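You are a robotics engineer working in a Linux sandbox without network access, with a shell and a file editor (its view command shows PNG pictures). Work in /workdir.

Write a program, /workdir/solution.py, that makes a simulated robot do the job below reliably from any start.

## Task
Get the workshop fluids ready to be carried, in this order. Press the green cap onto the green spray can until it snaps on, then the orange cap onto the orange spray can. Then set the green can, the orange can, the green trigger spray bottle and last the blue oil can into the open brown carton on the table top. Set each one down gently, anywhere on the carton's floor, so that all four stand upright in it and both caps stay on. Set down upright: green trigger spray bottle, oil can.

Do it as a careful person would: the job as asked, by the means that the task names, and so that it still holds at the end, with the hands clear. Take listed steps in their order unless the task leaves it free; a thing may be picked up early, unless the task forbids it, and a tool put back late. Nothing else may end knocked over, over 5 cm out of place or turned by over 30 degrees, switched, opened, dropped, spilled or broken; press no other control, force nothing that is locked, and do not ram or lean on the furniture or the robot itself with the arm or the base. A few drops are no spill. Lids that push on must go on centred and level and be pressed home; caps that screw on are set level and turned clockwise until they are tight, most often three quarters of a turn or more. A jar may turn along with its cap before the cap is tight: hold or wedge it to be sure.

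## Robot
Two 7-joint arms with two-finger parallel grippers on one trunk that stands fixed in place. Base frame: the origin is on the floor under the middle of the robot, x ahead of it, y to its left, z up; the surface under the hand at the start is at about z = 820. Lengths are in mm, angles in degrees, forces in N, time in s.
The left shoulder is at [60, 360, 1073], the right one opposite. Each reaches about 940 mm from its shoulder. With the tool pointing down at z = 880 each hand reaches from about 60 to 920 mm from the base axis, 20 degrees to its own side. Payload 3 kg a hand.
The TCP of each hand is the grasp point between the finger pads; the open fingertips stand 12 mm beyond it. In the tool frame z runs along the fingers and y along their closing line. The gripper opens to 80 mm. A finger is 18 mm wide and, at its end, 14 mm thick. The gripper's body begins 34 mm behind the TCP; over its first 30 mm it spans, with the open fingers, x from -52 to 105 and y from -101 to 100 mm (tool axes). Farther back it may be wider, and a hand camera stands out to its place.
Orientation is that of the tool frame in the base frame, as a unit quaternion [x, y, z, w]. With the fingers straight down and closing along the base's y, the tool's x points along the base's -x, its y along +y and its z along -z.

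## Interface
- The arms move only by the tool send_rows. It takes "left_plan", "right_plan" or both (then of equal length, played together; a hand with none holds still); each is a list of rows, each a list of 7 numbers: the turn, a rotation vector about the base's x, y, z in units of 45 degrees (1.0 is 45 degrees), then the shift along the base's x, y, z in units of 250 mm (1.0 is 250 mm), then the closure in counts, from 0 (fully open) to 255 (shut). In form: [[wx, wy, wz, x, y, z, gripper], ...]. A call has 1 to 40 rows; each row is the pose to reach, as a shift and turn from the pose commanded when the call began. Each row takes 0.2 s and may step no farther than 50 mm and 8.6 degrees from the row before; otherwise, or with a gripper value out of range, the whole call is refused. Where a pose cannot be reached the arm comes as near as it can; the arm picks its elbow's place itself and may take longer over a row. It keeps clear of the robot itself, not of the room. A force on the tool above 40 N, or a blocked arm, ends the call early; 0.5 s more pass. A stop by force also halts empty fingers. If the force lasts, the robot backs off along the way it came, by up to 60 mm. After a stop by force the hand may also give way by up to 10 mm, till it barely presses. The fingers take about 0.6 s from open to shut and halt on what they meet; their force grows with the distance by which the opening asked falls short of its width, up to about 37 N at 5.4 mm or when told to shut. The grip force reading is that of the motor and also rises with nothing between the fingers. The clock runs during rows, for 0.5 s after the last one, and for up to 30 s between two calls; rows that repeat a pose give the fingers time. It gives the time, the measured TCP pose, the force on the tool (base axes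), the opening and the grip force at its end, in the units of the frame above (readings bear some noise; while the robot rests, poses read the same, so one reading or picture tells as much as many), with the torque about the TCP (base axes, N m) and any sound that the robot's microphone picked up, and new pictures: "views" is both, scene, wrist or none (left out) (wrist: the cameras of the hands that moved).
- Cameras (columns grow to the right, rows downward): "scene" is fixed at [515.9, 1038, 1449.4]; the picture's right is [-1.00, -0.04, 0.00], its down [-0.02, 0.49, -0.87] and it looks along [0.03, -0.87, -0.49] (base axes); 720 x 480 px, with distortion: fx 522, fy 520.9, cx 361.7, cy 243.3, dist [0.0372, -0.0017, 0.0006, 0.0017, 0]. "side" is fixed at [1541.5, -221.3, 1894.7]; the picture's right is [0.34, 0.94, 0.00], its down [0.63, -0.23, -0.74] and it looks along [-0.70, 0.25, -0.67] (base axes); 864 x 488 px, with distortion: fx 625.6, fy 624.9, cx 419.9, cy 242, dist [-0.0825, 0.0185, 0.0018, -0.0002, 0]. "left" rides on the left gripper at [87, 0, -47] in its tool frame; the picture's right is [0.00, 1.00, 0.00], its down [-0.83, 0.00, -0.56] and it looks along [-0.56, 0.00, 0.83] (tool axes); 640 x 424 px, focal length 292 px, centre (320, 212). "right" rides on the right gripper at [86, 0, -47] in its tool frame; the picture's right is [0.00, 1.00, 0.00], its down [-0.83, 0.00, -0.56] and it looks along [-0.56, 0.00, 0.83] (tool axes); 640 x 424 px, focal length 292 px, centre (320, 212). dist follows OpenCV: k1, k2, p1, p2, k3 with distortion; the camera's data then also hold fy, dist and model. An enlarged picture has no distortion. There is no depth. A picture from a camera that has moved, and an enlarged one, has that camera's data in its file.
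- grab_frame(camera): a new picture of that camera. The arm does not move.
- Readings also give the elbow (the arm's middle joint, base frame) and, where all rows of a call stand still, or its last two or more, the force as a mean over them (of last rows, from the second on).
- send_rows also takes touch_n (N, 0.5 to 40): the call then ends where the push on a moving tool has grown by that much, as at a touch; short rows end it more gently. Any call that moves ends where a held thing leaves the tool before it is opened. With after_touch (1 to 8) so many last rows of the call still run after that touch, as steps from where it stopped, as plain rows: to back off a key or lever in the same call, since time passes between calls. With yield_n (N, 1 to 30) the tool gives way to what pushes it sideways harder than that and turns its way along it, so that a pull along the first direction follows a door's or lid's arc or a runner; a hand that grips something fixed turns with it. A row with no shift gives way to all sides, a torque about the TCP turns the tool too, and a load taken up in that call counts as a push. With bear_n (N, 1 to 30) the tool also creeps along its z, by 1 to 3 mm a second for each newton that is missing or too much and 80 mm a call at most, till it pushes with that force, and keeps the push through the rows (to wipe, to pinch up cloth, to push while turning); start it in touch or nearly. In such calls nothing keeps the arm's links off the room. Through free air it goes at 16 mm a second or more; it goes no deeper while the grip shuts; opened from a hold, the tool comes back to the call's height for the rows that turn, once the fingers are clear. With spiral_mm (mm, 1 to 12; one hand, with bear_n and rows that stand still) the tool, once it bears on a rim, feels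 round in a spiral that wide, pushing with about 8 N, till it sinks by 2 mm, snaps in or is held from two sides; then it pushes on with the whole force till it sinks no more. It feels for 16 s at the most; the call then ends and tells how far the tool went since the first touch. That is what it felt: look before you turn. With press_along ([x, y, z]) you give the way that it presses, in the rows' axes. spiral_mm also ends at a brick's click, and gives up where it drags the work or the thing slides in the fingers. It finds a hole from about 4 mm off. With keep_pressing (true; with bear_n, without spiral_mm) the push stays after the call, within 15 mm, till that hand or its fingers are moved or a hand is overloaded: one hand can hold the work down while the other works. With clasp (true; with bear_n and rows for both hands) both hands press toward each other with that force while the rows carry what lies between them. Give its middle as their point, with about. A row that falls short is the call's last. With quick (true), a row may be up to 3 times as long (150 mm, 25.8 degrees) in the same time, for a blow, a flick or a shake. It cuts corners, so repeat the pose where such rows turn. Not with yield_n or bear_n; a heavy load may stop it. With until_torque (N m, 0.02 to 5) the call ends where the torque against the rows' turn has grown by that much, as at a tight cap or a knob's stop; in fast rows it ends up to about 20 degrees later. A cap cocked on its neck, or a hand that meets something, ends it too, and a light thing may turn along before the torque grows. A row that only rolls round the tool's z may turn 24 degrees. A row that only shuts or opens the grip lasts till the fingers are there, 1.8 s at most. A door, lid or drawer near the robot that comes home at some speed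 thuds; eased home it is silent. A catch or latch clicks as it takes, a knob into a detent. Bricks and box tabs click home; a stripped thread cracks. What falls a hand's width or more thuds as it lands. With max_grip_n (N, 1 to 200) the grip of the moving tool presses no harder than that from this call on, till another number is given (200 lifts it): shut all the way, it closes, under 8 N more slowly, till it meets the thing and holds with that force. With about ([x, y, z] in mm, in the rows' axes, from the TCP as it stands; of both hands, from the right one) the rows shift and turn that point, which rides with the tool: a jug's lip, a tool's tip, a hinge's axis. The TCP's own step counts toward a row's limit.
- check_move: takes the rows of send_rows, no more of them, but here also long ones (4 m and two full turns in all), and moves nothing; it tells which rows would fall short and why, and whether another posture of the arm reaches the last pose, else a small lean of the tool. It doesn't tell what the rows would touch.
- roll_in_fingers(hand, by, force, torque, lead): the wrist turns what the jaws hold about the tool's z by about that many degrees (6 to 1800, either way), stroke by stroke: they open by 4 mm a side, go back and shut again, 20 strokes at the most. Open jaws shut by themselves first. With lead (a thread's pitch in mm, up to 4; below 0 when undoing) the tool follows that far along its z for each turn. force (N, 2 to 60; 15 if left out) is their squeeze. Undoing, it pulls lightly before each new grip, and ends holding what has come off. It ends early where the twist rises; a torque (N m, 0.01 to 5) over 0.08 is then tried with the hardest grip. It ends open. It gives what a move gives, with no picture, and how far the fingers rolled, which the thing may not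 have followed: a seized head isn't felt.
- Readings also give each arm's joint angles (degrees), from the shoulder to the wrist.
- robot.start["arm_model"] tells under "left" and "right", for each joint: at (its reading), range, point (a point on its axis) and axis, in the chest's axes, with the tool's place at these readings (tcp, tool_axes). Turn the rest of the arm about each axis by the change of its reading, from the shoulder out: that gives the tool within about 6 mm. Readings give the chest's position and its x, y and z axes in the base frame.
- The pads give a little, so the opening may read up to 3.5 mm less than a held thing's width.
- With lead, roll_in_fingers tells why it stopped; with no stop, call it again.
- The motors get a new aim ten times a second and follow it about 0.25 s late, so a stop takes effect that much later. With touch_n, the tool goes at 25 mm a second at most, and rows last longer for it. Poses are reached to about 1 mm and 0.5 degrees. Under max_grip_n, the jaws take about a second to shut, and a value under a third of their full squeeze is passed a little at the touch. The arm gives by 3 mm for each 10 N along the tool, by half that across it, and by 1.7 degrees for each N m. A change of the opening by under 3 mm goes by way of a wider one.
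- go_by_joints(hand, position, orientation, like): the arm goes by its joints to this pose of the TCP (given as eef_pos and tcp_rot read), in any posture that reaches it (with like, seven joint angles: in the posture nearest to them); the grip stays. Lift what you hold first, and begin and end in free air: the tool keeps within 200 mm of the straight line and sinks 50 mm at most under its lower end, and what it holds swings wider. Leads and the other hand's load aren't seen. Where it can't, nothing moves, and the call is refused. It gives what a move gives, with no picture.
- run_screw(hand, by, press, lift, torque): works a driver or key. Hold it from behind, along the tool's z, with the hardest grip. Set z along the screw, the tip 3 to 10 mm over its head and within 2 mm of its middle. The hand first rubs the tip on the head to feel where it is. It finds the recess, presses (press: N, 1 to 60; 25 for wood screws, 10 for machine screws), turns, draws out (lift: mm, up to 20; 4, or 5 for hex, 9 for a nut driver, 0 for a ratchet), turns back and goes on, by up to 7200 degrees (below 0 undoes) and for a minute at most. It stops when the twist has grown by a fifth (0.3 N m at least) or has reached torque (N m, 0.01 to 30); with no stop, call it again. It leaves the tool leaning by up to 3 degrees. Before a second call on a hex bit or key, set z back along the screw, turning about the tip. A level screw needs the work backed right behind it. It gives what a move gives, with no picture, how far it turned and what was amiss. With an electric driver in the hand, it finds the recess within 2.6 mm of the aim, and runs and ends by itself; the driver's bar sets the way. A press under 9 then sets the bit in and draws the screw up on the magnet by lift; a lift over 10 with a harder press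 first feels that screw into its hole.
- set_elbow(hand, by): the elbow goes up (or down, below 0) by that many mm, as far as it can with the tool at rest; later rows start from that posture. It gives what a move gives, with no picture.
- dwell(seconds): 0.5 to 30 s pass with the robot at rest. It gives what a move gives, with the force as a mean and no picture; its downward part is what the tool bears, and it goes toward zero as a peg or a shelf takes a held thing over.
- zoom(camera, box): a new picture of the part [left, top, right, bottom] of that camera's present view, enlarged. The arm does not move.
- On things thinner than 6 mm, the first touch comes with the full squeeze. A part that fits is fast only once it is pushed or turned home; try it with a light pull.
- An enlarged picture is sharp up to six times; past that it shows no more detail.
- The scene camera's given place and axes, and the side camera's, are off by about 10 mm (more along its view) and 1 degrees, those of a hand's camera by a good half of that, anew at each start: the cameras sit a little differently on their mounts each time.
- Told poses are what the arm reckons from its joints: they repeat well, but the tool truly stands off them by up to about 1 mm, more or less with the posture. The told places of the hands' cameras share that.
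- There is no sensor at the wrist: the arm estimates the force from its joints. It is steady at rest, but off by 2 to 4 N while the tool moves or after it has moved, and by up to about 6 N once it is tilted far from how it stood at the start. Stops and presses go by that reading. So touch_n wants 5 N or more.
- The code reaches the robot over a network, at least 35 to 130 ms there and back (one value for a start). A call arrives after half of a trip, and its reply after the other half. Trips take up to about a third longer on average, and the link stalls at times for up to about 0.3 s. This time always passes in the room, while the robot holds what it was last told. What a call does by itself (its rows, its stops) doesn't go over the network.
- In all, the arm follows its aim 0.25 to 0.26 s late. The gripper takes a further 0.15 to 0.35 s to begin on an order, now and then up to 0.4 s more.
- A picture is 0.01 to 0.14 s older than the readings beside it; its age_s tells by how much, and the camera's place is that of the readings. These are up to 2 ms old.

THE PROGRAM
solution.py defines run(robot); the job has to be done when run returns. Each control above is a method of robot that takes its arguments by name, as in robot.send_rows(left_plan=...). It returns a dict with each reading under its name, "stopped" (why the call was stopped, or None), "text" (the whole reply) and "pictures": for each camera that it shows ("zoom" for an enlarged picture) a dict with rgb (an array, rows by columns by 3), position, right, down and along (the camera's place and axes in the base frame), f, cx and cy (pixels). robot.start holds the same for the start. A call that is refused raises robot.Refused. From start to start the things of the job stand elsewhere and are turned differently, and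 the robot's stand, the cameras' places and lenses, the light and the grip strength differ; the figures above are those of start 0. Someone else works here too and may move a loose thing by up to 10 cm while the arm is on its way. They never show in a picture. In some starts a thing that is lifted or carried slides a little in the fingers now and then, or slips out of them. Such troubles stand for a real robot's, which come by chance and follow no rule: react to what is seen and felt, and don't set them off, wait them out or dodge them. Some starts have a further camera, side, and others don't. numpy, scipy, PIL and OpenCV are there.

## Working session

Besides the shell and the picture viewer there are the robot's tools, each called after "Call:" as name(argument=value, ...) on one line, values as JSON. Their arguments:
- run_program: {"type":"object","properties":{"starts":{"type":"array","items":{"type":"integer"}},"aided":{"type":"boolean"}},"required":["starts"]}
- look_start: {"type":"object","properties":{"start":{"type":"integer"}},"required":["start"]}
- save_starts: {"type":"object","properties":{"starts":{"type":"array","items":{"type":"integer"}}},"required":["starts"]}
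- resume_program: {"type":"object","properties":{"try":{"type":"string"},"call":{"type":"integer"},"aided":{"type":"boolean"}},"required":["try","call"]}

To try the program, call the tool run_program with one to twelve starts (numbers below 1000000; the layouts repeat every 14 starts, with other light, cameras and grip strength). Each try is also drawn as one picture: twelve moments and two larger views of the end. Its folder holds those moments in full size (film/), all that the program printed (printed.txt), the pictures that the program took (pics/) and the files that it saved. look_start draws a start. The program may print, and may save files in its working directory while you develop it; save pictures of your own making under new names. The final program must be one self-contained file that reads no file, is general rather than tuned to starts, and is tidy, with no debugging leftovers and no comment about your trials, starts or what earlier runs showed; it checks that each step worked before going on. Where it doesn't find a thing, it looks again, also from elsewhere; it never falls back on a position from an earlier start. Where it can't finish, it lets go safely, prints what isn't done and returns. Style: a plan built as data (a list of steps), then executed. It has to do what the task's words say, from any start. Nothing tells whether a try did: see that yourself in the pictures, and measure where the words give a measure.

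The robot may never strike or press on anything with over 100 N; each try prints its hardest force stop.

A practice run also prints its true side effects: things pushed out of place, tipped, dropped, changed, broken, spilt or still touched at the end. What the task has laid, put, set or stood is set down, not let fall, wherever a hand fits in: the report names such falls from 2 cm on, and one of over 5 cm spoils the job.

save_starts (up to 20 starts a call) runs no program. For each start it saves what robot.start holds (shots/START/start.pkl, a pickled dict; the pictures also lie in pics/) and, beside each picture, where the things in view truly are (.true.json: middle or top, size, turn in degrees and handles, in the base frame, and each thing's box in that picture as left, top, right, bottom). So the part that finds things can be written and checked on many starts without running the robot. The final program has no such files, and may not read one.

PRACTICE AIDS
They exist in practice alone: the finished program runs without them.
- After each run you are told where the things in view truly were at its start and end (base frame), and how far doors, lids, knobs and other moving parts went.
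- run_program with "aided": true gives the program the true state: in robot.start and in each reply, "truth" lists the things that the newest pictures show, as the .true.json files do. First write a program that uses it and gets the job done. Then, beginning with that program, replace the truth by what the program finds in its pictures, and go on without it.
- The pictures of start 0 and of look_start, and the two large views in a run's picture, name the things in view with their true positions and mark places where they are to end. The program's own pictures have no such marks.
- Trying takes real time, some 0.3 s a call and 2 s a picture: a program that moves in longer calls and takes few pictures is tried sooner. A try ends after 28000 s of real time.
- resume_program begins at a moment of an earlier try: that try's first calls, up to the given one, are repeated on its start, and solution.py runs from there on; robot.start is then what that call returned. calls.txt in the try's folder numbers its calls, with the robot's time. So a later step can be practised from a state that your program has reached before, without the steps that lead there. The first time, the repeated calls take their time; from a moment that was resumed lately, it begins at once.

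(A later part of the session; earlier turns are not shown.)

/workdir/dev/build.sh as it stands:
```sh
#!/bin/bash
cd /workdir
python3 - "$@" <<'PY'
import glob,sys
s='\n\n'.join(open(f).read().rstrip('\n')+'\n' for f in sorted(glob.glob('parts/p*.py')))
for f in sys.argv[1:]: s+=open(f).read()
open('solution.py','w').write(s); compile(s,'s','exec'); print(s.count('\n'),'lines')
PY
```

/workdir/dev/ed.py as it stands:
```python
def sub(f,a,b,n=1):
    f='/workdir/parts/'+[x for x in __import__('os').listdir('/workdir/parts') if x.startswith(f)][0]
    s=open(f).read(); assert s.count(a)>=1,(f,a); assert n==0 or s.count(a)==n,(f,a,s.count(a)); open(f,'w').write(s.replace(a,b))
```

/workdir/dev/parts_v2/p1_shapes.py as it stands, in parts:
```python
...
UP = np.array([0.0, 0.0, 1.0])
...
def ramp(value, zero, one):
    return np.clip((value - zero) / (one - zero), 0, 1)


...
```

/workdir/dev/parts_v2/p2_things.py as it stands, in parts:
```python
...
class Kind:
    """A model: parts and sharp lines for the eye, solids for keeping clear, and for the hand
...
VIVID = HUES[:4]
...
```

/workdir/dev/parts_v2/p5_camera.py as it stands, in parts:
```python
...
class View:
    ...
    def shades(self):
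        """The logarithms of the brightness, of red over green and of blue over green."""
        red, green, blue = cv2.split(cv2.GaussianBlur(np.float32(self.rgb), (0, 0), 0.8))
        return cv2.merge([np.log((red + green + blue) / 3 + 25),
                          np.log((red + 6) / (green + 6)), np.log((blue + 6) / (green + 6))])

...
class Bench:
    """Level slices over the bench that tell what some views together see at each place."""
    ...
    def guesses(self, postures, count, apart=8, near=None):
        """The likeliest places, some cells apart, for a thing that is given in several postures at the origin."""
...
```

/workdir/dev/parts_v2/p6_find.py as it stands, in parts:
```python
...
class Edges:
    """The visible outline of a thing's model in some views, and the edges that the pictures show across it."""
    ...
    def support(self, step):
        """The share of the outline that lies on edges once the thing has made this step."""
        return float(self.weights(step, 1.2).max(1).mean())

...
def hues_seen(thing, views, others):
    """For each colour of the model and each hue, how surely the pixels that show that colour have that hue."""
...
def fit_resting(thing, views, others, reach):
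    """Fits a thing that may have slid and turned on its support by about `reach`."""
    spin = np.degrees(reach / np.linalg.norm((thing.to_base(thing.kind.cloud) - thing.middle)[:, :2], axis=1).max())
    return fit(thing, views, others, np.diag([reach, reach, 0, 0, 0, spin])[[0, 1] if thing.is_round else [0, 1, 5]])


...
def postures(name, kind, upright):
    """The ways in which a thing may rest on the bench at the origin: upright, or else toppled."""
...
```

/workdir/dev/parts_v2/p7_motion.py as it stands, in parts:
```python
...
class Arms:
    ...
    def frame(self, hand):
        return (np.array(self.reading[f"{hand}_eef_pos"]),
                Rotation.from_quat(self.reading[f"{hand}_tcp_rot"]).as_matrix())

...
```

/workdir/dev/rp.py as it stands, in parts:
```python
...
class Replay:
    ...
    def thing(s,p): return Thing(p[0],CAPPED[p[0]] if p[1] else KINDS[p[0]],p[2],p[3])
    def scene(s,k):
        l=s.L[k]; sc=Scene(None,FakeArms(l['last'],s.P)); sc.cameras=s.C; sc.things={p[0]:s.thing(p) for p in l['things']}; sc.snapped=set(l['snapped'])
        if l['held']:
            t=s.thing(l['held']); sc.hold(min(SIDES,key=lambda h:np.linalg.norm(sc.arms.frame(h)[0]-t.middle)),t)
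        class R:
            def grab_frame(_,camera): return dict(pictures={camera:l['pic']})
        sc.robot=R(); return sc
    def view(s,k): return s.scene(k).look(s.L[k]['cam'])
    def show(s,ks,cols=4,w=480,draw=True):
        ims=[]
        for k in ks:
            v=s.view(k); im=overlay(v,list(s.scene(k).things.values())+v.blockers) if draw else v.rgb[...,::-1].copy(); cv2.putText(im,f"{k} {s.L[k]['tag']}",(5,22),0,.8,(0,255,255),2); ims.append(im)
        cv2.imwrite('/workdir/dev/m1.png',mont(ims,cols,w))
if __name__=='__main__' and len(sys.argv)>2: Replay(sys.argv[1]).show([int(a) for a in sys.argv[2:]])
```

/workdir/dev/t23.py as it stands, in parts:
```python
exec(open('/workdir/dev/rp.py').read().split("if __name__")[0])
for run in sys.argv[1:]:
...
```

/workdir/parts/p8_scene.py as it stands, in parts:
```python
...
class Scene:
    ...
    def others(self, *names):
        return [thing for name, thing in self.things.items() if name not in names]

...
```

Call:
run_program(starts=[56,1010,1011,1012,1013], aided=true)

```text
start 56: the program ran to its end; ended at 335 s after 194 calls; force stops 0; side effects: none; picture: runs/020_start56/film.png
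truly, at the start (base frame, mm): chain lube can middle [792.0, -263.0, 901.0], turned 49.0 degrees; brake cleaner can middle [670.0, 584.0, 901.0], turned -109.0 degrees; empty brake carton middle [790.0, 94.0, 865.0], turned -90.0 degrees; spray bottle middle [550.0, 215.0, 932.0], turned -99.0 degrees; oil can middle [516.0, 69.0, 913.0], turned -179.0 degrees; spray bottle trigger middle [555.0, 246.0, 1000.0], turned to -0.0 degrees (shut 0.0, open 20.0); lid middle [610.0, -156.0, 843.0], turned -90.0 degrees; lid middle [600.0, 344.0, 843.0], turned -90.0 degrees
truly, at the end (base frame, mm): chain lube can middle [838.0, -17.0, 904.0], turned 8.0 degrees; brake cleaner can middle [740.0, -12.0, 904.0], turned -128.0 degrees; empty brake carton middle [790.0, 94.0, 865.0], turned -90.0 degrees; spray bottle middle [760.0, 94.0, 935.0], turned 179.0 degrees; oil can middle [844.0, 144.0, 916.0], turned 104.0 degrees
truly, parts that move: spray bottle trigger turns from 0 (shut) to 20 (open) degrees: -0 at the start, -0 to -0 on the way, -0 at the end; sliding jaw slides from 0 (shut) to 125 (open) mm: 0 at the start, 0 to 0 on the way, 0 at the end; red rebound knob turns from 0 (shut) to 180 (open) degrees: 0 at the start, 0 to 0 on the way, 0 at the end
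219 trouble: the spray bottle is not where it was

start 1010: the program ran to its end; ended at 346 s after 203 calls; force stops 0; side effects: none; picture: runs/020_start1010/film.png
truly, at the start (base frame, mm): chain lube can middle [401.0, -332.0, 901.0], turned 118.0 degrees; brake cleaner can middle [742.0, 191.0, 901.0], turned -26.0 degrees; empty brake carton middle [655.0, -55.0, 865.0], turned -135.0 degrees; spray bottle middle [590.0, 230.0, 932.0], turned -52.0 degrees; oil can middle [453.0, 109.0, 913.0], turned 53.0 degrees; spray bottle trigger middle [571.0, 254.0, 1000.0], turned to -0.0 degrees (shut 0.0, open 20.0); lid middle [362.0, -79.0, 843.0], turned -135.0 degrees; lid middle [708.0, 282.0, 843.0], turned -135.0 degrees; parts brush middle [580.0, -495.0, 837.0], turned -125.0 degrees; slide gauge middle [709.0, -228.0, 826.0], turned -135.0 degrees; sliding jaw middle [764.0, -197.0, 828.0], slid to 0.0 (shut 0.0, open 125.0)
truly, at the end (base frame, mm): chain lube can middle [612.0, -169.0, 904.0], turned 127.0 degrees; brake cleaner can middle [657.0, -53.0, 904.0], turned -67.0 degrees; empty brake carton middle [655.0, -55.0, 865.0], turned -135.0 degrees; spray bottle middle [552.0, -81.0, 935.0], turned 44.0 degrees; oil can middle [719.0, 6.0, 916.0], turned 104.0 degrees; parts brush middle [580.0, -495.0, 837.0], turned -125.0 degrees
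truly, parts that move: spray bottle trigger turns from 0 (shut) to 20 (open) degrees: -0 at the start, -0 to -0 on the way, -0 at the end; sliding jaw slides from 0 (shut) to 125 (open) mm: 0 at the start, 0 to 0 on the way, 0 at the end; red rebound knob turns from 0 (shut) to 180 (open) degrees: 0 at the start, 0 to 0 on the way, 0 at the end
190 exp: drop spray bottle [ 592.  198. 1145.  -57.   -0.]
193 trouble: the left hand has nothing in its fingers

start 1011: the program ran to its end; ended at 591 s after 348 calls; force stops 0; side effects: none; picture: runs/020_start1011/film.png
truly, at the start (base frame, mm): chain lube can middle [813.0, -285.0, 901.0], turned -106.0 degrees; brake cleaner can middle [696.0, 334.0, 901.0], turned -170.0 degrees; empty brake carton middle [766.0, 0.0, 865.0], turned -90.0 degrees; spray bottle middle [572.0, 78.0, 932.0], turned -127.0 degrees; oil can middle [536.0, -90.0, 913.0], turned -90.0 degrees; spray bottle trigger middle [591.0, 102.0, 1000.0], turned to -0.0 degrees (shut 0.0, open 20.0); lid middle [576.0, 250.0, 843.0], turned -90.0 degrees; lid middle [586.0, -250.0, 843.0], turned -90.0 degrees
truly, at the end (base frame, mm): chain lube can middle [812.0, -30.0, 904.0], turned -120.0 degrees; brake cleaner can middle [821.0, 114.0, 904.0], turned 125.0 degrees; empty brake carton middle [766.0, 0.0, 865.0], turned -90.0 degrees; spray bottle middle [714.0, 97.0, 935.0], turned -90.0 degrees; oil can middle [732.0, -52.0, 916.0], turned -106.0 degrees
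truly, parts that move: spray bottle trigger turns from 0 (shut) to 20 (open) degrees: -0 at the start, -0 to -0 on the way, -0 at the end; sliding jaw slides from 0 (shut) to 125 (open) mm: 0 at the start, 0 to 0 on the way, 0 at the end; red rebound knob turns from 0 (shut) to 180 (open) degrees: 0 at the start, 0 to 0 on the way, 0 at the end
200 exp: drop spray bottle [ 614.   80. 1145.    7.    0.]
202 trouble: the left hand has nothing in its fingers
226 exp: clearing spray bottle left (140, None, -88, 2)
256 trouble: the spray bottle is not in the fingers as it should be
281 exp: clearing spray bottle left (140, None, -88, 2)
310 trouble: the spray bottle is not in the fingers as it should be
335 exp: clearing spray bottle left (140, None, -88, 2)
363 trouble: the spray bottle is not in the fingers as it should be
390 exp: clearing spray bottle left (140, None, 88, 2)

start 1012: the program ran to its end; ended at 373 s after 219 calls; force stops 0; side effects: none; picture: runs/020_start1012/film.png
truly, at the start (base frame, mm): chain lube can middle [834.0, -351.0, 901.0], turned -30.0 degrees; brake cleaner can middle [639.0, 378.0, 901.0], turned -176.0 degrees; empty brake carton middle [757.0, 34.0, 865.0], turned -87.0 degrees; spray bottle middle [531.0, 152.0, 932.0], turned 177.0 degrees; oil can middle [513.0, -77.0, 913.0], turned -122.0 degrees; spray bottle trigger middle [562.0, 151.0, 1000.0], turned to -0.0 degrees (shut 0.0, open 20.0); lid middle [570.0, -250.0, 843.0], turned -90.0 degrees; lid middle [560.0, 250.0, 843.0], turned -90.0 degrees
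truly, at the end (base frame, mm): chain lube can middle [811.0, -72.0, 904.0], turned 54.0 degrees; brake cleaner can middle [712.0, -75.0, 904.0], turned 92.0 degrees; empty brake carton middle [757.0, 34.0, 865.0], turned -87.0 degrees; spray bottle middle [722.0, 34.0, 935.0], turned 137.0 degrees; oil can middle [802.0, 88.0, 916.0], turned 93.0 degrees
truly, parts that move: spray bottle trigger turns from 0 (shut) to 20 (open) degrees: -0 at the start, -0 to -0 on the way, -0 at the end; sliding jaw slides from 0 (shut) to 125 (open) mm: 0 at the start, 0 to 0 on the way, 0 at the end; red rebound knob turns from 0 (shut) to 180 (open) degrees: 0 at the start, 0 to 0 on the way, 0 at the end
239 trouble: a move was refused: the rows must be a list of 1 to 40 entries

start 1013: the program ran to its end; ended at 428 s after 246 calls; force stops 0; side effects: none; picture: runs/020_start1013/film.png
truly, at the start (base frame, mm): chain lube can middle [743.0, -397.0, 901.0], turned -109.0 degrees; brake cleaner can middle [667.0, 369.0, 901.0], turned 95.0 degrees; empty brake carton middle [809.0, 0.0, 865.0], turned -90.0 degrees; spray bottle middle [461.0, 231.0, 932.0], turned -133.0 degrees; oil can middle [598.0, 34.0, 913.0], turned 56.0 degrees; spray bottle trigger middle [482.0, 254.0, 1000.0], turned to -0.0 degrees (shut 0.0, open 20.0); lid middle [619.0, 250.0, 843.0], turned -90.0 degrees; lid middle [629.0, -250.0, 843.0], turned -90.0 degrees
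truly, at the end (base frame, mm): chain lube can middle [856.0, -105.0, 904.0], turned -139.0 degrees; brake cleaner can middle [873.0, 50.0, 904.0], turned 119.0 degrees; empty brake carton middle [809.0, 0.0, 865.0], turned -90.0 degrees; spray bottle middle [766.0, -87.0, 935.0], turned -120.0 degrees; oil can middle [823.0, 112.0, 916.0], turned -165.0 degrees
truly, parts that move: spray bottle trigger turns from 0 (shut) to 20 (open) degrees: -0 at the start, -0 to -0 on the way, -0 at the end; red rebound knob turns from 0 (shut) to 180 (open) degrees: 0 at the start, 0 to 0 on the way, 0 at the end; sliding jaw slides from 0 (shut) to 125 (open) mm: 0 at the start, 0 to 0 on the way, 0 at the end
204 exp: drop spray bottle [ 531.  187. 1171.   55.   15.]
206 trouble: the right hand has nothing in its fingers
304 exp: drop oil can [ 733.   79. 1071.  -73.   30.]
306 trouble: the left hand has nothing in its fingers
```

```bash
cd /workdir; grep -n "not in the fingers" -B9 -A2 runs/020_start1011/trace.txt | cut -c1-200; grep -n "locate" runs/020_start1011/trace.txt | cut -c1-260; grep -n "trouble" -B10 -A8 runs/020_start56/trace.txt | cut -c1-200
```

```text
151-240.3 r [400.7, -469.9, 1249.6, 49.8, 18.1] F[1.5, 1.6, 1.6] w79.7  
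152-243.4 l [619.0, 299.4, 1091.6, -93.0, 1.3] F[-0.7, -0.6, 0.7] w80.0  
153-246.3 l [558.8, 297.7, 963.0, -20.9, 6.8] F[0.6, -0.5, -0.2] w80.0  
154-247.7 l [558.3, 298.5, 927.3, -21.0, 6.8] F[-0.6, -1.1, 2.1] w80.0  
155-look 46 left take
156-249.6 l [558.4, 297.0, 912.4, -20.5, 7.3] F[-0.9, -0.6, 1.0] w80.0  
157-253.6 l [559.0, 297.8, 842.3, -20.5, 6.8] F[-0.7, -0.8, 1.0] w80.0  
158-look 47 left take
159-255.7 l [559.0, 297.9, 842.4, -20.4, 6.8] F[-0.1, -0.9, 1.1] w31.8  
160:## trouble: the spray bottle is not in the fingers as it should be
161-257.3 l [559.1, 297.9, 842.4, -20.4, 6.8] F[-0.3, -1.0, 1.2] w80.0  
162-261.3 l [558.6, 297.8, 1122.1, -20.4, 6.8] F[-1.2, -0.4, 0.2] w80.0  
--
186-294.2 r [400.5, -470.4, 1250.2, 50.0, 17.9] F[0.3, 0.7, 0.1] w79.7  
187-297.2 l [619.3, 299.1, 1091.9, -93.0, 0.6] F[-1.2, -1.4, 1.2] w80.0  
188-300.2 l [558.7, 298.3, 962.6, -21.0, 7.1] F[-0.5, -0.5, 0.8] w80.0  
189-301.6 l [558.5, 298.8, 927.2, -21.1, 7.2] F[-0.2, -1.3, 3.1] w80.0  
190-look 60 left take
191-303.4 l [558.5, 298.0, 912.3, -20.7, 6.7] F[-0.3, -0.8, 0.6] w80.0  
192-307.4 l [559.5, 298.1, 842.5, -20.6, 7.2] F[-1.7, 0.9, 2.3] w80.0  
193-look 61 left take
194-309.7 l [559.6, 298.1, 842.5, -20.6, 7.2] F[-1.6, 1.0, 2.4] w32.0  
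195:## trouble: the spray bottle is not in the fingers as it should be
196-311.5 l [559.6, 298.1, 842.5, -20.6, 7.4] F[-1.8, 0.6, 2.5] w79.6  
197-315.5 l [559.3, 297.8, 1122.4, -20.6, 6.9] F[-1.0, -1.2, 0.4] w79.6  
--
220-347.0 r [400.0, -470.0, 1249.7, 50.0, 18.4] F[2.0, -0.3, 0.5] w79.7  
221-350.0 l [619.2, 299.6, 1092.4, -92.8, 0.9] F[-0.5, 0.2, 0.7] w79.6  
222-353.0 l [558.9, 298.4, 962.3, -21.1, 7.1] F[0.0, -0.6, 2.1] w79.6  
223-354.2 l [558.6, 298.9, 927.5, -21.1, 7.0] F[-1.5, -1.2, 1.4] w79.6  
224-look 74 left take
225-356.0 l [559.1, 297.8, 912.4, -20.6, 7.1] F[-1.4, -0.4, 0.3] w79.6  
226-359.9 l [559.3, 297.7, 842.0, -20.9, 7.0] F[-1.1, -0.9, 1.9] w79.6  
227-look 75 left take
228-362.6 l [559.3, 297.6, 842.1, -21.0, 7.0] F[-1.2, -1.4, 1.7] w31.9  
229:## trouble: the spray bottle is not in the fingers as it should be
230-364.4 l [559.3, 297.6, 842.1, -21.0, 7.0] F[-1.4, -0.7, 1.3] w79.6  
231-368.4 l [558.7, 297.6, 1122.0, -21.0, 7.0] F[0.0, 0.0, 1.3] w79.6  
18:locate 12 missing [] carton[766, 0, 820]y90t0 spray bottle[567, 71, 820]y-127t0 oil can[537, -118, 820]y-90t0 green cap[587, -250, 820]y0t0 green can[815, -285, 820]y0t0 orange cap[576, 250, 820]y0t0 orange can[696, 334, 820]y0t0
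147:locate 12 missing [] carton[765, 1, 820]y90t0 oil can[537, -117, 820]y-90t0 green can[814, -29, 823]y-15t0 orange can[821, 114, 823]y-65t0 spray bottle[689, 249, 853]y-111t95
182:locate 12 missing [] carton[766, 1, 820]y90t0 oil can[537, -117, 820]y-90t0 green can[814, -29, 823]y-15t0 orange can[821, 114, 823]y-65t0 spray bottle[689, 249, 853]y-111t95
217:locate 12 missing [] carton[766, 1, 820]y90t0 oil can[537, -117, 820]y-90t0 green can[814, -29, 823]y-15t0 orange can[821, 114, 823]y-65t0 spray bottle[689, 249, 853]y-111t95
252:locate 12 missing [] carton[766, 1, 820]y90t0 oil can[537, -117, 820]y-90t0 green can[814, -29, 823]y-15t0 orange can[821, 114, 823]y-65t0 spray bottle[689, 249, 853]y-111t95
296:locate 12 missing [] carton[765, 1, 820]y90t0 oil can[537, -117, 820]y-90t0 green can[814, -29, 823]y-15t0 orange can[821, 114, 823]y-65t0 spray bottle[587, 459, 820]y-3t0
363:locate 12 missing [] carton[766, 1, 820]y90t0 green can[814, -29, 823]y-15t0 orange can[821, 114, 823]y-65t0 spray bottle[714, 88, 823]y-90t0 oil can[725, -79, 823]y-106t0
123-203.9 l [648.9, 151.6, 1145.5, -139.7, -15.2] F[0.5, -0.3, -3.3] w23.9  
124-206.1 l [751.3, 96.8, 1147.0, -180.8, -14.8] F[-0.1, -0.3, -6.4] w23.9  
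125-look 34 left pack
126-look 35 right pack
127-208.2 l [749.4, 94.3, 1147.5, -180.8, -14.8] F[-0.2, 0.0, -5.6] w23.9  
128-212.1 l [749.6, 94.8, 1075.5, -180.8, -14.9] F[1.7, -1.7, -5.5] w23.9  
129-215.1 l [749.4, 94.0, 1029.5, -180.9, -15.1] F[0.7, -0.8, -3.8] w23.9 2 (left hand): the force on the tool changed by as much as was asked; the commanded pose now l 
130-217.0 l [749.2, 93.3, 1029.8, -180.9, -15.1] F[0.6, -0.9, -1.2] w79.8  
131-219.0 l [749.3, 94.0, 1115.0, -180.9, -15.1] F[0.1, -2.0, -0.1] w79.8  
132-look 36 left let_go
133:## trouble: the spray bottle is not where it was
134-220.8 l [749.0, 93.9, 1134.6, -180.9, -15.4] F[0.1, -1.1, 0.7] w79.8  
135-223.8 l [574.7, 281.9, 1192.6, -115.4, 1.6] F[0.0, 0.2, -0.4] w79.8  
136-226.8 l [399.9, 470.0, 1249.6, -50.0, 18.0] F[1.1, -2.6, 0.0] w79.8  
137-look 37 left survey
138-look 38 right survey
139-229.5 l [590.0, 200.2, 1230.4, -15.0, -24.1] F[1.0, 0.0, -0.6] w79.8  
140-look 39 left survey
141-look 40 right survey
```

```bash
cd /workdir/dev; export OPENBLAS_NUM_THREADS=1; cat > t24.py <<'E'
exec(open('/workdir/dev/rp.py').read().split("if __name__")[0])
R=Replay('020_start56'); sc=R.scene(36); v=R.view(36); name='spray bottle'
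t=sc.things[name]; others=sc.others(name)
r=fit_resting(t,[v],others,10); print(t.place,t.yaw,r.merit,r.size,r.thing.place,r.thing.yaw)
for g in Bench([v]).guesses(postures(name,t.kind,True),2,near=t.middle):
    q=fit_resting(replace(g,place=g.place+(t.bottom-g.bottom)*UP),[v],others,10); print(q.merit,q.size,q.thing.place,q.thing.yaw)
print(R.L[37]['true'].get(name))
R.show([36],1,640); a=cv2.imread('m1.png'); R.show([36],1,640,False); cv2.imwrite('m1.png',np.hstack([a,cv2.imread('m1.png')]))
E
python t24.py; grep locate ../runs/020_start56/trace.txt
```

```text
[749.7  95.2 823. ] 179.17808934243212 0.40122002 153 [749.8  94.3 823. ] 179.11104486225923
0.29455367 163 [755.7  94.1 823. ] -1.3071723645609559
0.39761153 153 [749.8  94.3 823. ] 179.14694628394497
{'name': 'spray bottle', 'centre': [760.0, 94.0, 935.0], 'size': [99.0, 52.0, 225.0], 'yaw': 179.0, 'tilt': 0, 'foot_top_z': [823.0, 1048.0]}
locate 12 missing [] carton[792, 94, 820]y90t0 spray bottle[549, 206, 820]y-98t0 oil can[488, 68, 820]y-179t0 green cap[611, -157, 820]y0t0 green can[794, -264, 820]y0t0 orange cap[600, 344, 820]y0t0 orange can[670, 585, 820]y0t0
locate 12 missing [] carton[791, 94, 820]y90t0 oil can[488, 68, 820]y-179t0 green can[841, -18, 823]y-41t0 orange can[742, -12, 823]y-20t0 spray bottle[752, 93, 823]y179t0
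locate 12 missing [] carton[791, 94, 820]y90t0 green can[841, -18, 823]y-41t0 orange can[742, -12, 823]y-20t0 spray bottle[752, 93, 823]y179t0 oil can[837, 172, 823]y105t0
```

View /workdir/dev/m1.png

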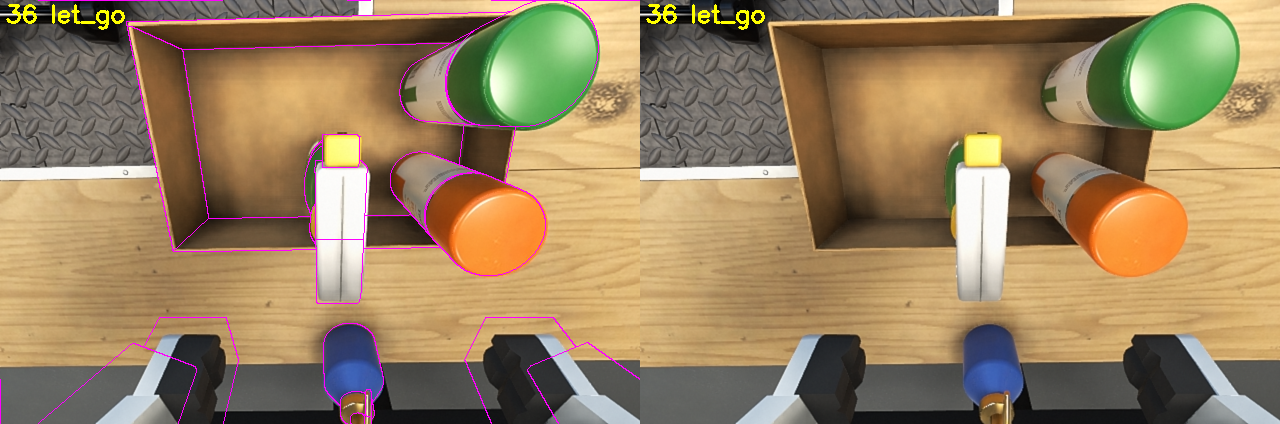

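```bash
cd /workdir/dev; export OPENBLAS_NUM_THREADS=1; sed -n 1,125p ../parts/p5_camera.py; cat > t24.py <<'E'
exec(open('/workdir/dev/rp.py').read().split("if __name__")[0])
R=Replay('020_start56'); sc=R.scene(36); v=R.view(36); name='spray bottle'
t=sc.things[name]; others=sc.others(name)
r=fit_resting(t,[v],others,10); print({c:(len(h[c]),h[c].mean().round(2)) for c,h in hues_seen(r.thing,[v],others).items() if c in VIVID},Edges(r.thing,[v],others,5).support(np.zeros(6)))
print(v.rgb[150,342],v.shades[150,342],v.rgb[180,310],v.shades[180,310],v.camera.bench)
E
python t24.py
```

```text
# ---------------------------------------------------------------- pictures

CHANNEL_GAINS = np.float32([1.0, 1.4, 0.9])
NUDGE = 125.0    # how far someone else may move a thing


def finger_model(opening, tool):
    """The two fingers and their links, a little too large."""
    parts = []
    for side in (1, -1):
        tip = [(x, y, z) for x in (-11, 11) for y in (-3, 16) for z in (-18, 13)]
        link = [(x, y, z) for x in (-12, 13) for y, z in ((0, -2), (18, 4), (0, -50), (48, -50))]
        parts += [Part("robot", np.add(points, (0, opening / 2, 0)) * (1, side, 1)) for points in (tip, link)]
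    return Thing("fingers", Kind(parts, hand_solids(opening)[-2:]), *tool)


def arm_model(arm, pose, elbow):
    """A whole arm, as it stands in the way of the other hand's camera."""
    hand = [pose[:3] + (box[:3] + box[3:6] * CORNERS) @ tool_axes(pose).T for box in hand_solids(OPEN)]
    links = [(np.reshape(balls, (-1, 1, 3)) + 80 * BALL).reshape(-1, 3)
             for balls in ([*arm.posture(pose)[0], elbow], [elbow, arm.shoulder])]
    return Thing("arm", Kind([Part("robot", points) for points in hand + links], [drum(1, 0, 1)]), 0 * UP, np.eye(3))


def sample(image, pixels):
    pixels = np.float32(pixels)
    return cv2.remap(image, pixels[..., 0], pixels[..., 1], cv2.INTER_LINEAR, borderMode=cv2.BORDER_REPLICATE)


@dataclass
class Camera:
    """How a hand's camera is turned and shifted against its told place, and the tint that the bench has in it."""
    mount: np.ndarray = field(default_factory=lambda: np.zeros(6))
    bench: np.ndarray = field(default_factory=lambda: np.zeros(2))


class View:
    """One picture of a hand's camera. The blockers are the robot's own parts and what it holds."""

    def __init__(self, picture, camera, blockers):
        self.camera, self.blockers, self.rgb = camera, blockers, picture["rgb"]
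        self.size = np.array(self.rgb.shape[1::-1])
        self.focal, self.middle = picture["f"], np.array([picture["cx"], picture["cy"]])
        axes = Rotation.from_matrix(np.transpose([picture["right"], picture["down"], picture["along"]]))
        self.told = np.array(picture["position"]), axes.as_matrix()
        self.remount(camera.mount)

    def remount(self, mount):
        place, axes = self.told
        self.eye = place + axes @ mount[3:6]
        self.axes = axes @ Rotation.from_rotvec(mount[:3], degrees=True).as_matrix()

    @cached_property
    def shades(self):
        """The logarithms of the brightness, of red over green and of blue over green."""
        red, green, blue = cv2.split(cv2.GaussianBlur(np.float32(self.rgb), (0, 0), 0.8))
        return cv2.merge([np.log((red + green + blue) / 3 + 25),
                          np.log((red + 6) / (green + 6)), np.log((blue + 6) / (green + 6))])

    @cached_property
    def hues(self):
        """For each of the hues, how surely each pixel has it."""
        red, blue = cv2.split(self.shades[..., 1:] - np.float32(self.camera.bench))
        warmth, redness = 0.55 * red - 0.83 * blue, 0.83 * red + 0.55 * blue
        glare = ramp(np.float32(self.rgb[..., 0]), 180, 235)
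        return {"green": ramp(redness, -0.15, -0.33) * ramp(red, -0.08, -0.22),
                "orange": ramp(red + 0.21 * glare, 0.27, 0.38) * ramp(blue, 0.2, 0.05),
                "blue": ramp(blue, 0.50, 0.66) * ramp(red, 0, -0.1),
                "yellow": ramp(blue, -0.45, -0.7) * ramp(np.abs(red - 0.05), 0.33, 0.22),
                "grey": ramp(warmth, -0.12, -0.24) * ramp(np.abs(redness), 0.2, 0.1),
                "wood": ramp(np.hypot(red, blue), 0.22, 0.14)}

    def depth(self, points):
        return (points - self.eye) @ self.axes[:, 2]

    def project(self, points):
        local = (points - self.eye) @ self.axes
        return self.middle + self.focal * local[..., :2] / np.maximum(local[..., 2:], 1)

    def rays(self, pixels):
        flat = (pixels - self.middle) / self.focal
        return unit(np.concatenate([flat, np.ones_like(flat[..., :1])], -1)) @ self.axes.T

    def on_level(self, pixels, height):
        rays = self.rays(pixels)
        return self.eye + rays * (height - self.eye[2]) / rays[..., 2:]

    def shows(self, pixels, margin=2):
        return ((pixels > margin) & (pixels < self.size - 1 - margin)).all(-1)

    def first_hits(self, pixels, things):
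        """For each pixel, the number of the part that it shows (-1 for none) and that part's distance."""
        rays = self.rays(pixels)
        depths = np.array([part.depths(thing.to_local(self.eye), rays @ thing.axes)
                           for thing in things for part in thing.kind.parts])
        nearest = depths.min(0)
        return np.where(np.isfinite(nearest), depths.argmin(0), -1), nearest

    def scene(self, thing, others):
        """The thing, followed by all that may hide it."""
        return [thing] + [other for other in (*self.blockers, *others) if other.name != thing.name]

    @cached_property
    def uncovered(self):
        """An image that is 0 where a blocker is seen, and 1 elsewhere."""
        image = np.ones(self.rgb.shape[:2], np.float32)
        for points in (blocker.to_base(part.points) for blocker in self.blockers for part in blocker.kind.parts):
            pixels = np.int32(self.project(points[self.depth(points) > 15]))
            if len(pixels) > 2:
                cv2.fillConvexPoly(image, cv2.convexHull(pixels), 0)
        return image

    def level(self, image, corner, cell, size):
        """The image laid on a level grid with this corner, and where on that grid it can be trusted."""
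        x, y, z = corner - self.eye
        lens = np.array([[self.focal, 0, self.middle[0]], [0, self.focal, self.middle[1]], [0, 0, 1]])
        matrix = lens @ self.axes.T @ [[cell, 0, x], [0, cell, y], [0, 0, z]]
        image, uncovered = (cv2.warpPerspective(source, matrix, size, flags=cv2.INTER_LINEAR | cv2.WARP_INVERSE_MAP)
                            for source in (image, self.uncovered))
        x, y = np.float32(x + cell * np.arange(size[0])), np.float32(y + cell * np.arange(size[1]))[:, None]
        ahead = x * self.axes[0, 2] + y * self.axes[1, 2] + z * self.axes[2, 2] > 0
        return image, (uncovered > 0.99) & ahead & (np.hypot(x, y) < -1.8 * z)


class Bench:
{'yellow': (34, np.float32(0.14)), 'green': (17, np.float32(0.77))} 0.6320254941579051
[253 252 135] [ 5.5  0.  -0.6] [66 94 43] [ 4.5 -0.3 -0.7] [ 0.2 -0.3]
```

```bash
cd /workdir/dev; export OPENBLAS_NUM_THREADS=1; cat > t26.py <<'E'
exec(open('/workdir/dev/rp.py').read().split("if __name__")[0])
out={}
for run in sorted(glob.glob('/workdir/runs/019_*')+glob.glob('/workdir/runs/020_*')+glob.glob('/workdir/runs/013_start4*')):
    R=Replay(run.split('/')[-1])
    for k,l in enumerate(R.L):
        if l['tag'] not in('take','let_go'): continue
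        sc=R.scene(k); p=sc.arms.frame(l['cam'])[0]
        t=min(sc.others('carton'),key=lambda t:np.linalg.norm((t.middle-p)[:2]))
        v=R.view(k); oth=sc.others(t.name)
        if len(Edges(t,[v],oth,1).pixel)<45: continue
        out.setdefault((t.name,l['tag']),[]).append((round(float(fit_resting(t,[v],oth,10).merit),2),run[-5:],k))
for k,v in sorted(out.items()): print(k,len(v),sorted(v)[:4],np.median([x[0] for x in v]))
E
python t26.py > o1.txt; python - <<'E'
from ed import sub
sub('p5','''        glare = ramp(np.float32(self.rgb[..., 0]), 180, 235)
''','''        glare, bleach = ramp(np.float32(self.rgb[..., 0]), 180, 235), ramp(np.float32(self.rgb[..., 1]), 220, 250)
''')
sub('p5','''"yellow": ramp(blue, -0.45, -0.7) * ramp(np.abs(red - 0.05), 0.33, 0.22),''','''"yellow": ramp(blue - 0.4 * bleach, -0.45, -0.7) * ramp(np.abs(red - 0.05 + 0.2 * bleach), 0.33, 0.22),''')
sub('p2','return Kind(parts, solids, [], 25, grasps','return Kind(parts, solids, [], 28, grasps')
sub('p9','else thing.kind.width)) > 6:','else thing.kind.width)) > 7:')
E
python t26.py > o2.txt; cat o1.txt; grep bottle o2.txt
```

```text
('green can', 'let_go') 48 [(0.74, 'art56', 26), (0.75, 'art51', 16), (0.75, 't1012', 16), (0.75, 't1012', 26)] 0.84
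('green can', 'take') 48 [(0.64, 't1011', 23), (0.65, 't1012', 23), (0.68, 'art40', 23), (0.68, 't1013', 23)] 0.785
('green cap', 'let_go') 1 [(0.87, 'art45', 92)] 0.87
('green cap', 'take') 33 [(0.78, 'art51', 13), (0.8, 'art41', 13), (0.82, 'art54', 13), (0.83, 'art41', 12)] 0.91
('oil can', 'let_go') 24 [(0.72, 'art43', 41), (0.75, 'art56', 53), (0.77, 'art40', 41), (0.77, 't1011', 113)] 0.81
('oil can', 'take') 52 [(0.53, 'art42', 44), (0.56, 'art40', 38), (0.57, 'art56', 50), (0.58, 'art54', 39)] 0.8
('orange can', 'let_go') 48 [(0.75, 'art57', 21), (0.78, 'art53', 21), (0.79, 'art43', 21), (0.79, 'art55', 21)] 0.85
('orange can', 'take') 48 [(0.69, 'art55', 27), (0.71, 'art43', 28), (0.71, 'art55', 28), (0.72, 't1010', 28)] 0.79
('orange cap', 'take') 35 [(0.69, 't1010', 18), (0.74, 'art53', 18), (0.74, 'art58', 18), (0.8, 'art43', 18)] 0.9
('spray bottle', 'let_go') 25 [(0.07, 'art42', 36), (0.4, 'art56', 36), (0.42, 'art61', 36), (0.48, 'art56', 64)] 0.64
('spray bottle', 'take') 64 [(0.47, 'art40', 33), (0.47, 'art44', 33), (0.51, 'art56', 61), (0.51, 't1011', 105)] 0.62
('spray bottle', 'let_go') 25 [(0.55, 't1011', 91), (0.6, 'art44', 36), (0.6, 'art53', 36), (0.61, 'art43', 36)] 0.67
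('spray bottle', 'take') 64 [(0.47, 'art40', 33), (0.47, 'art44', 33), (0.51, 't1011', 105), (0.52, 'art60', 47)] 0.625
```

```bash
cd /workdir; cat runs/01[239]_*/trace.txt | grep -o " w[0-9.]* " | awk '{printf "%d\n", substr($1,2)}' | sort -n | uniq -c | tr '\n' ';'; dev/build.sh dev/spy.py; rm -rf dev/parts_v3; cp -r parts dev/parts_v3; du -sh runs; df -h . | tail -1
```

```text
      1 0;      3 16;    263 17;    125 23;    140 24;    309 64;    830 65;   1009 79;   1252 80;1778 lines
6.0G	runs
/dev/vda        252G  7.6G   74G  10% /
```

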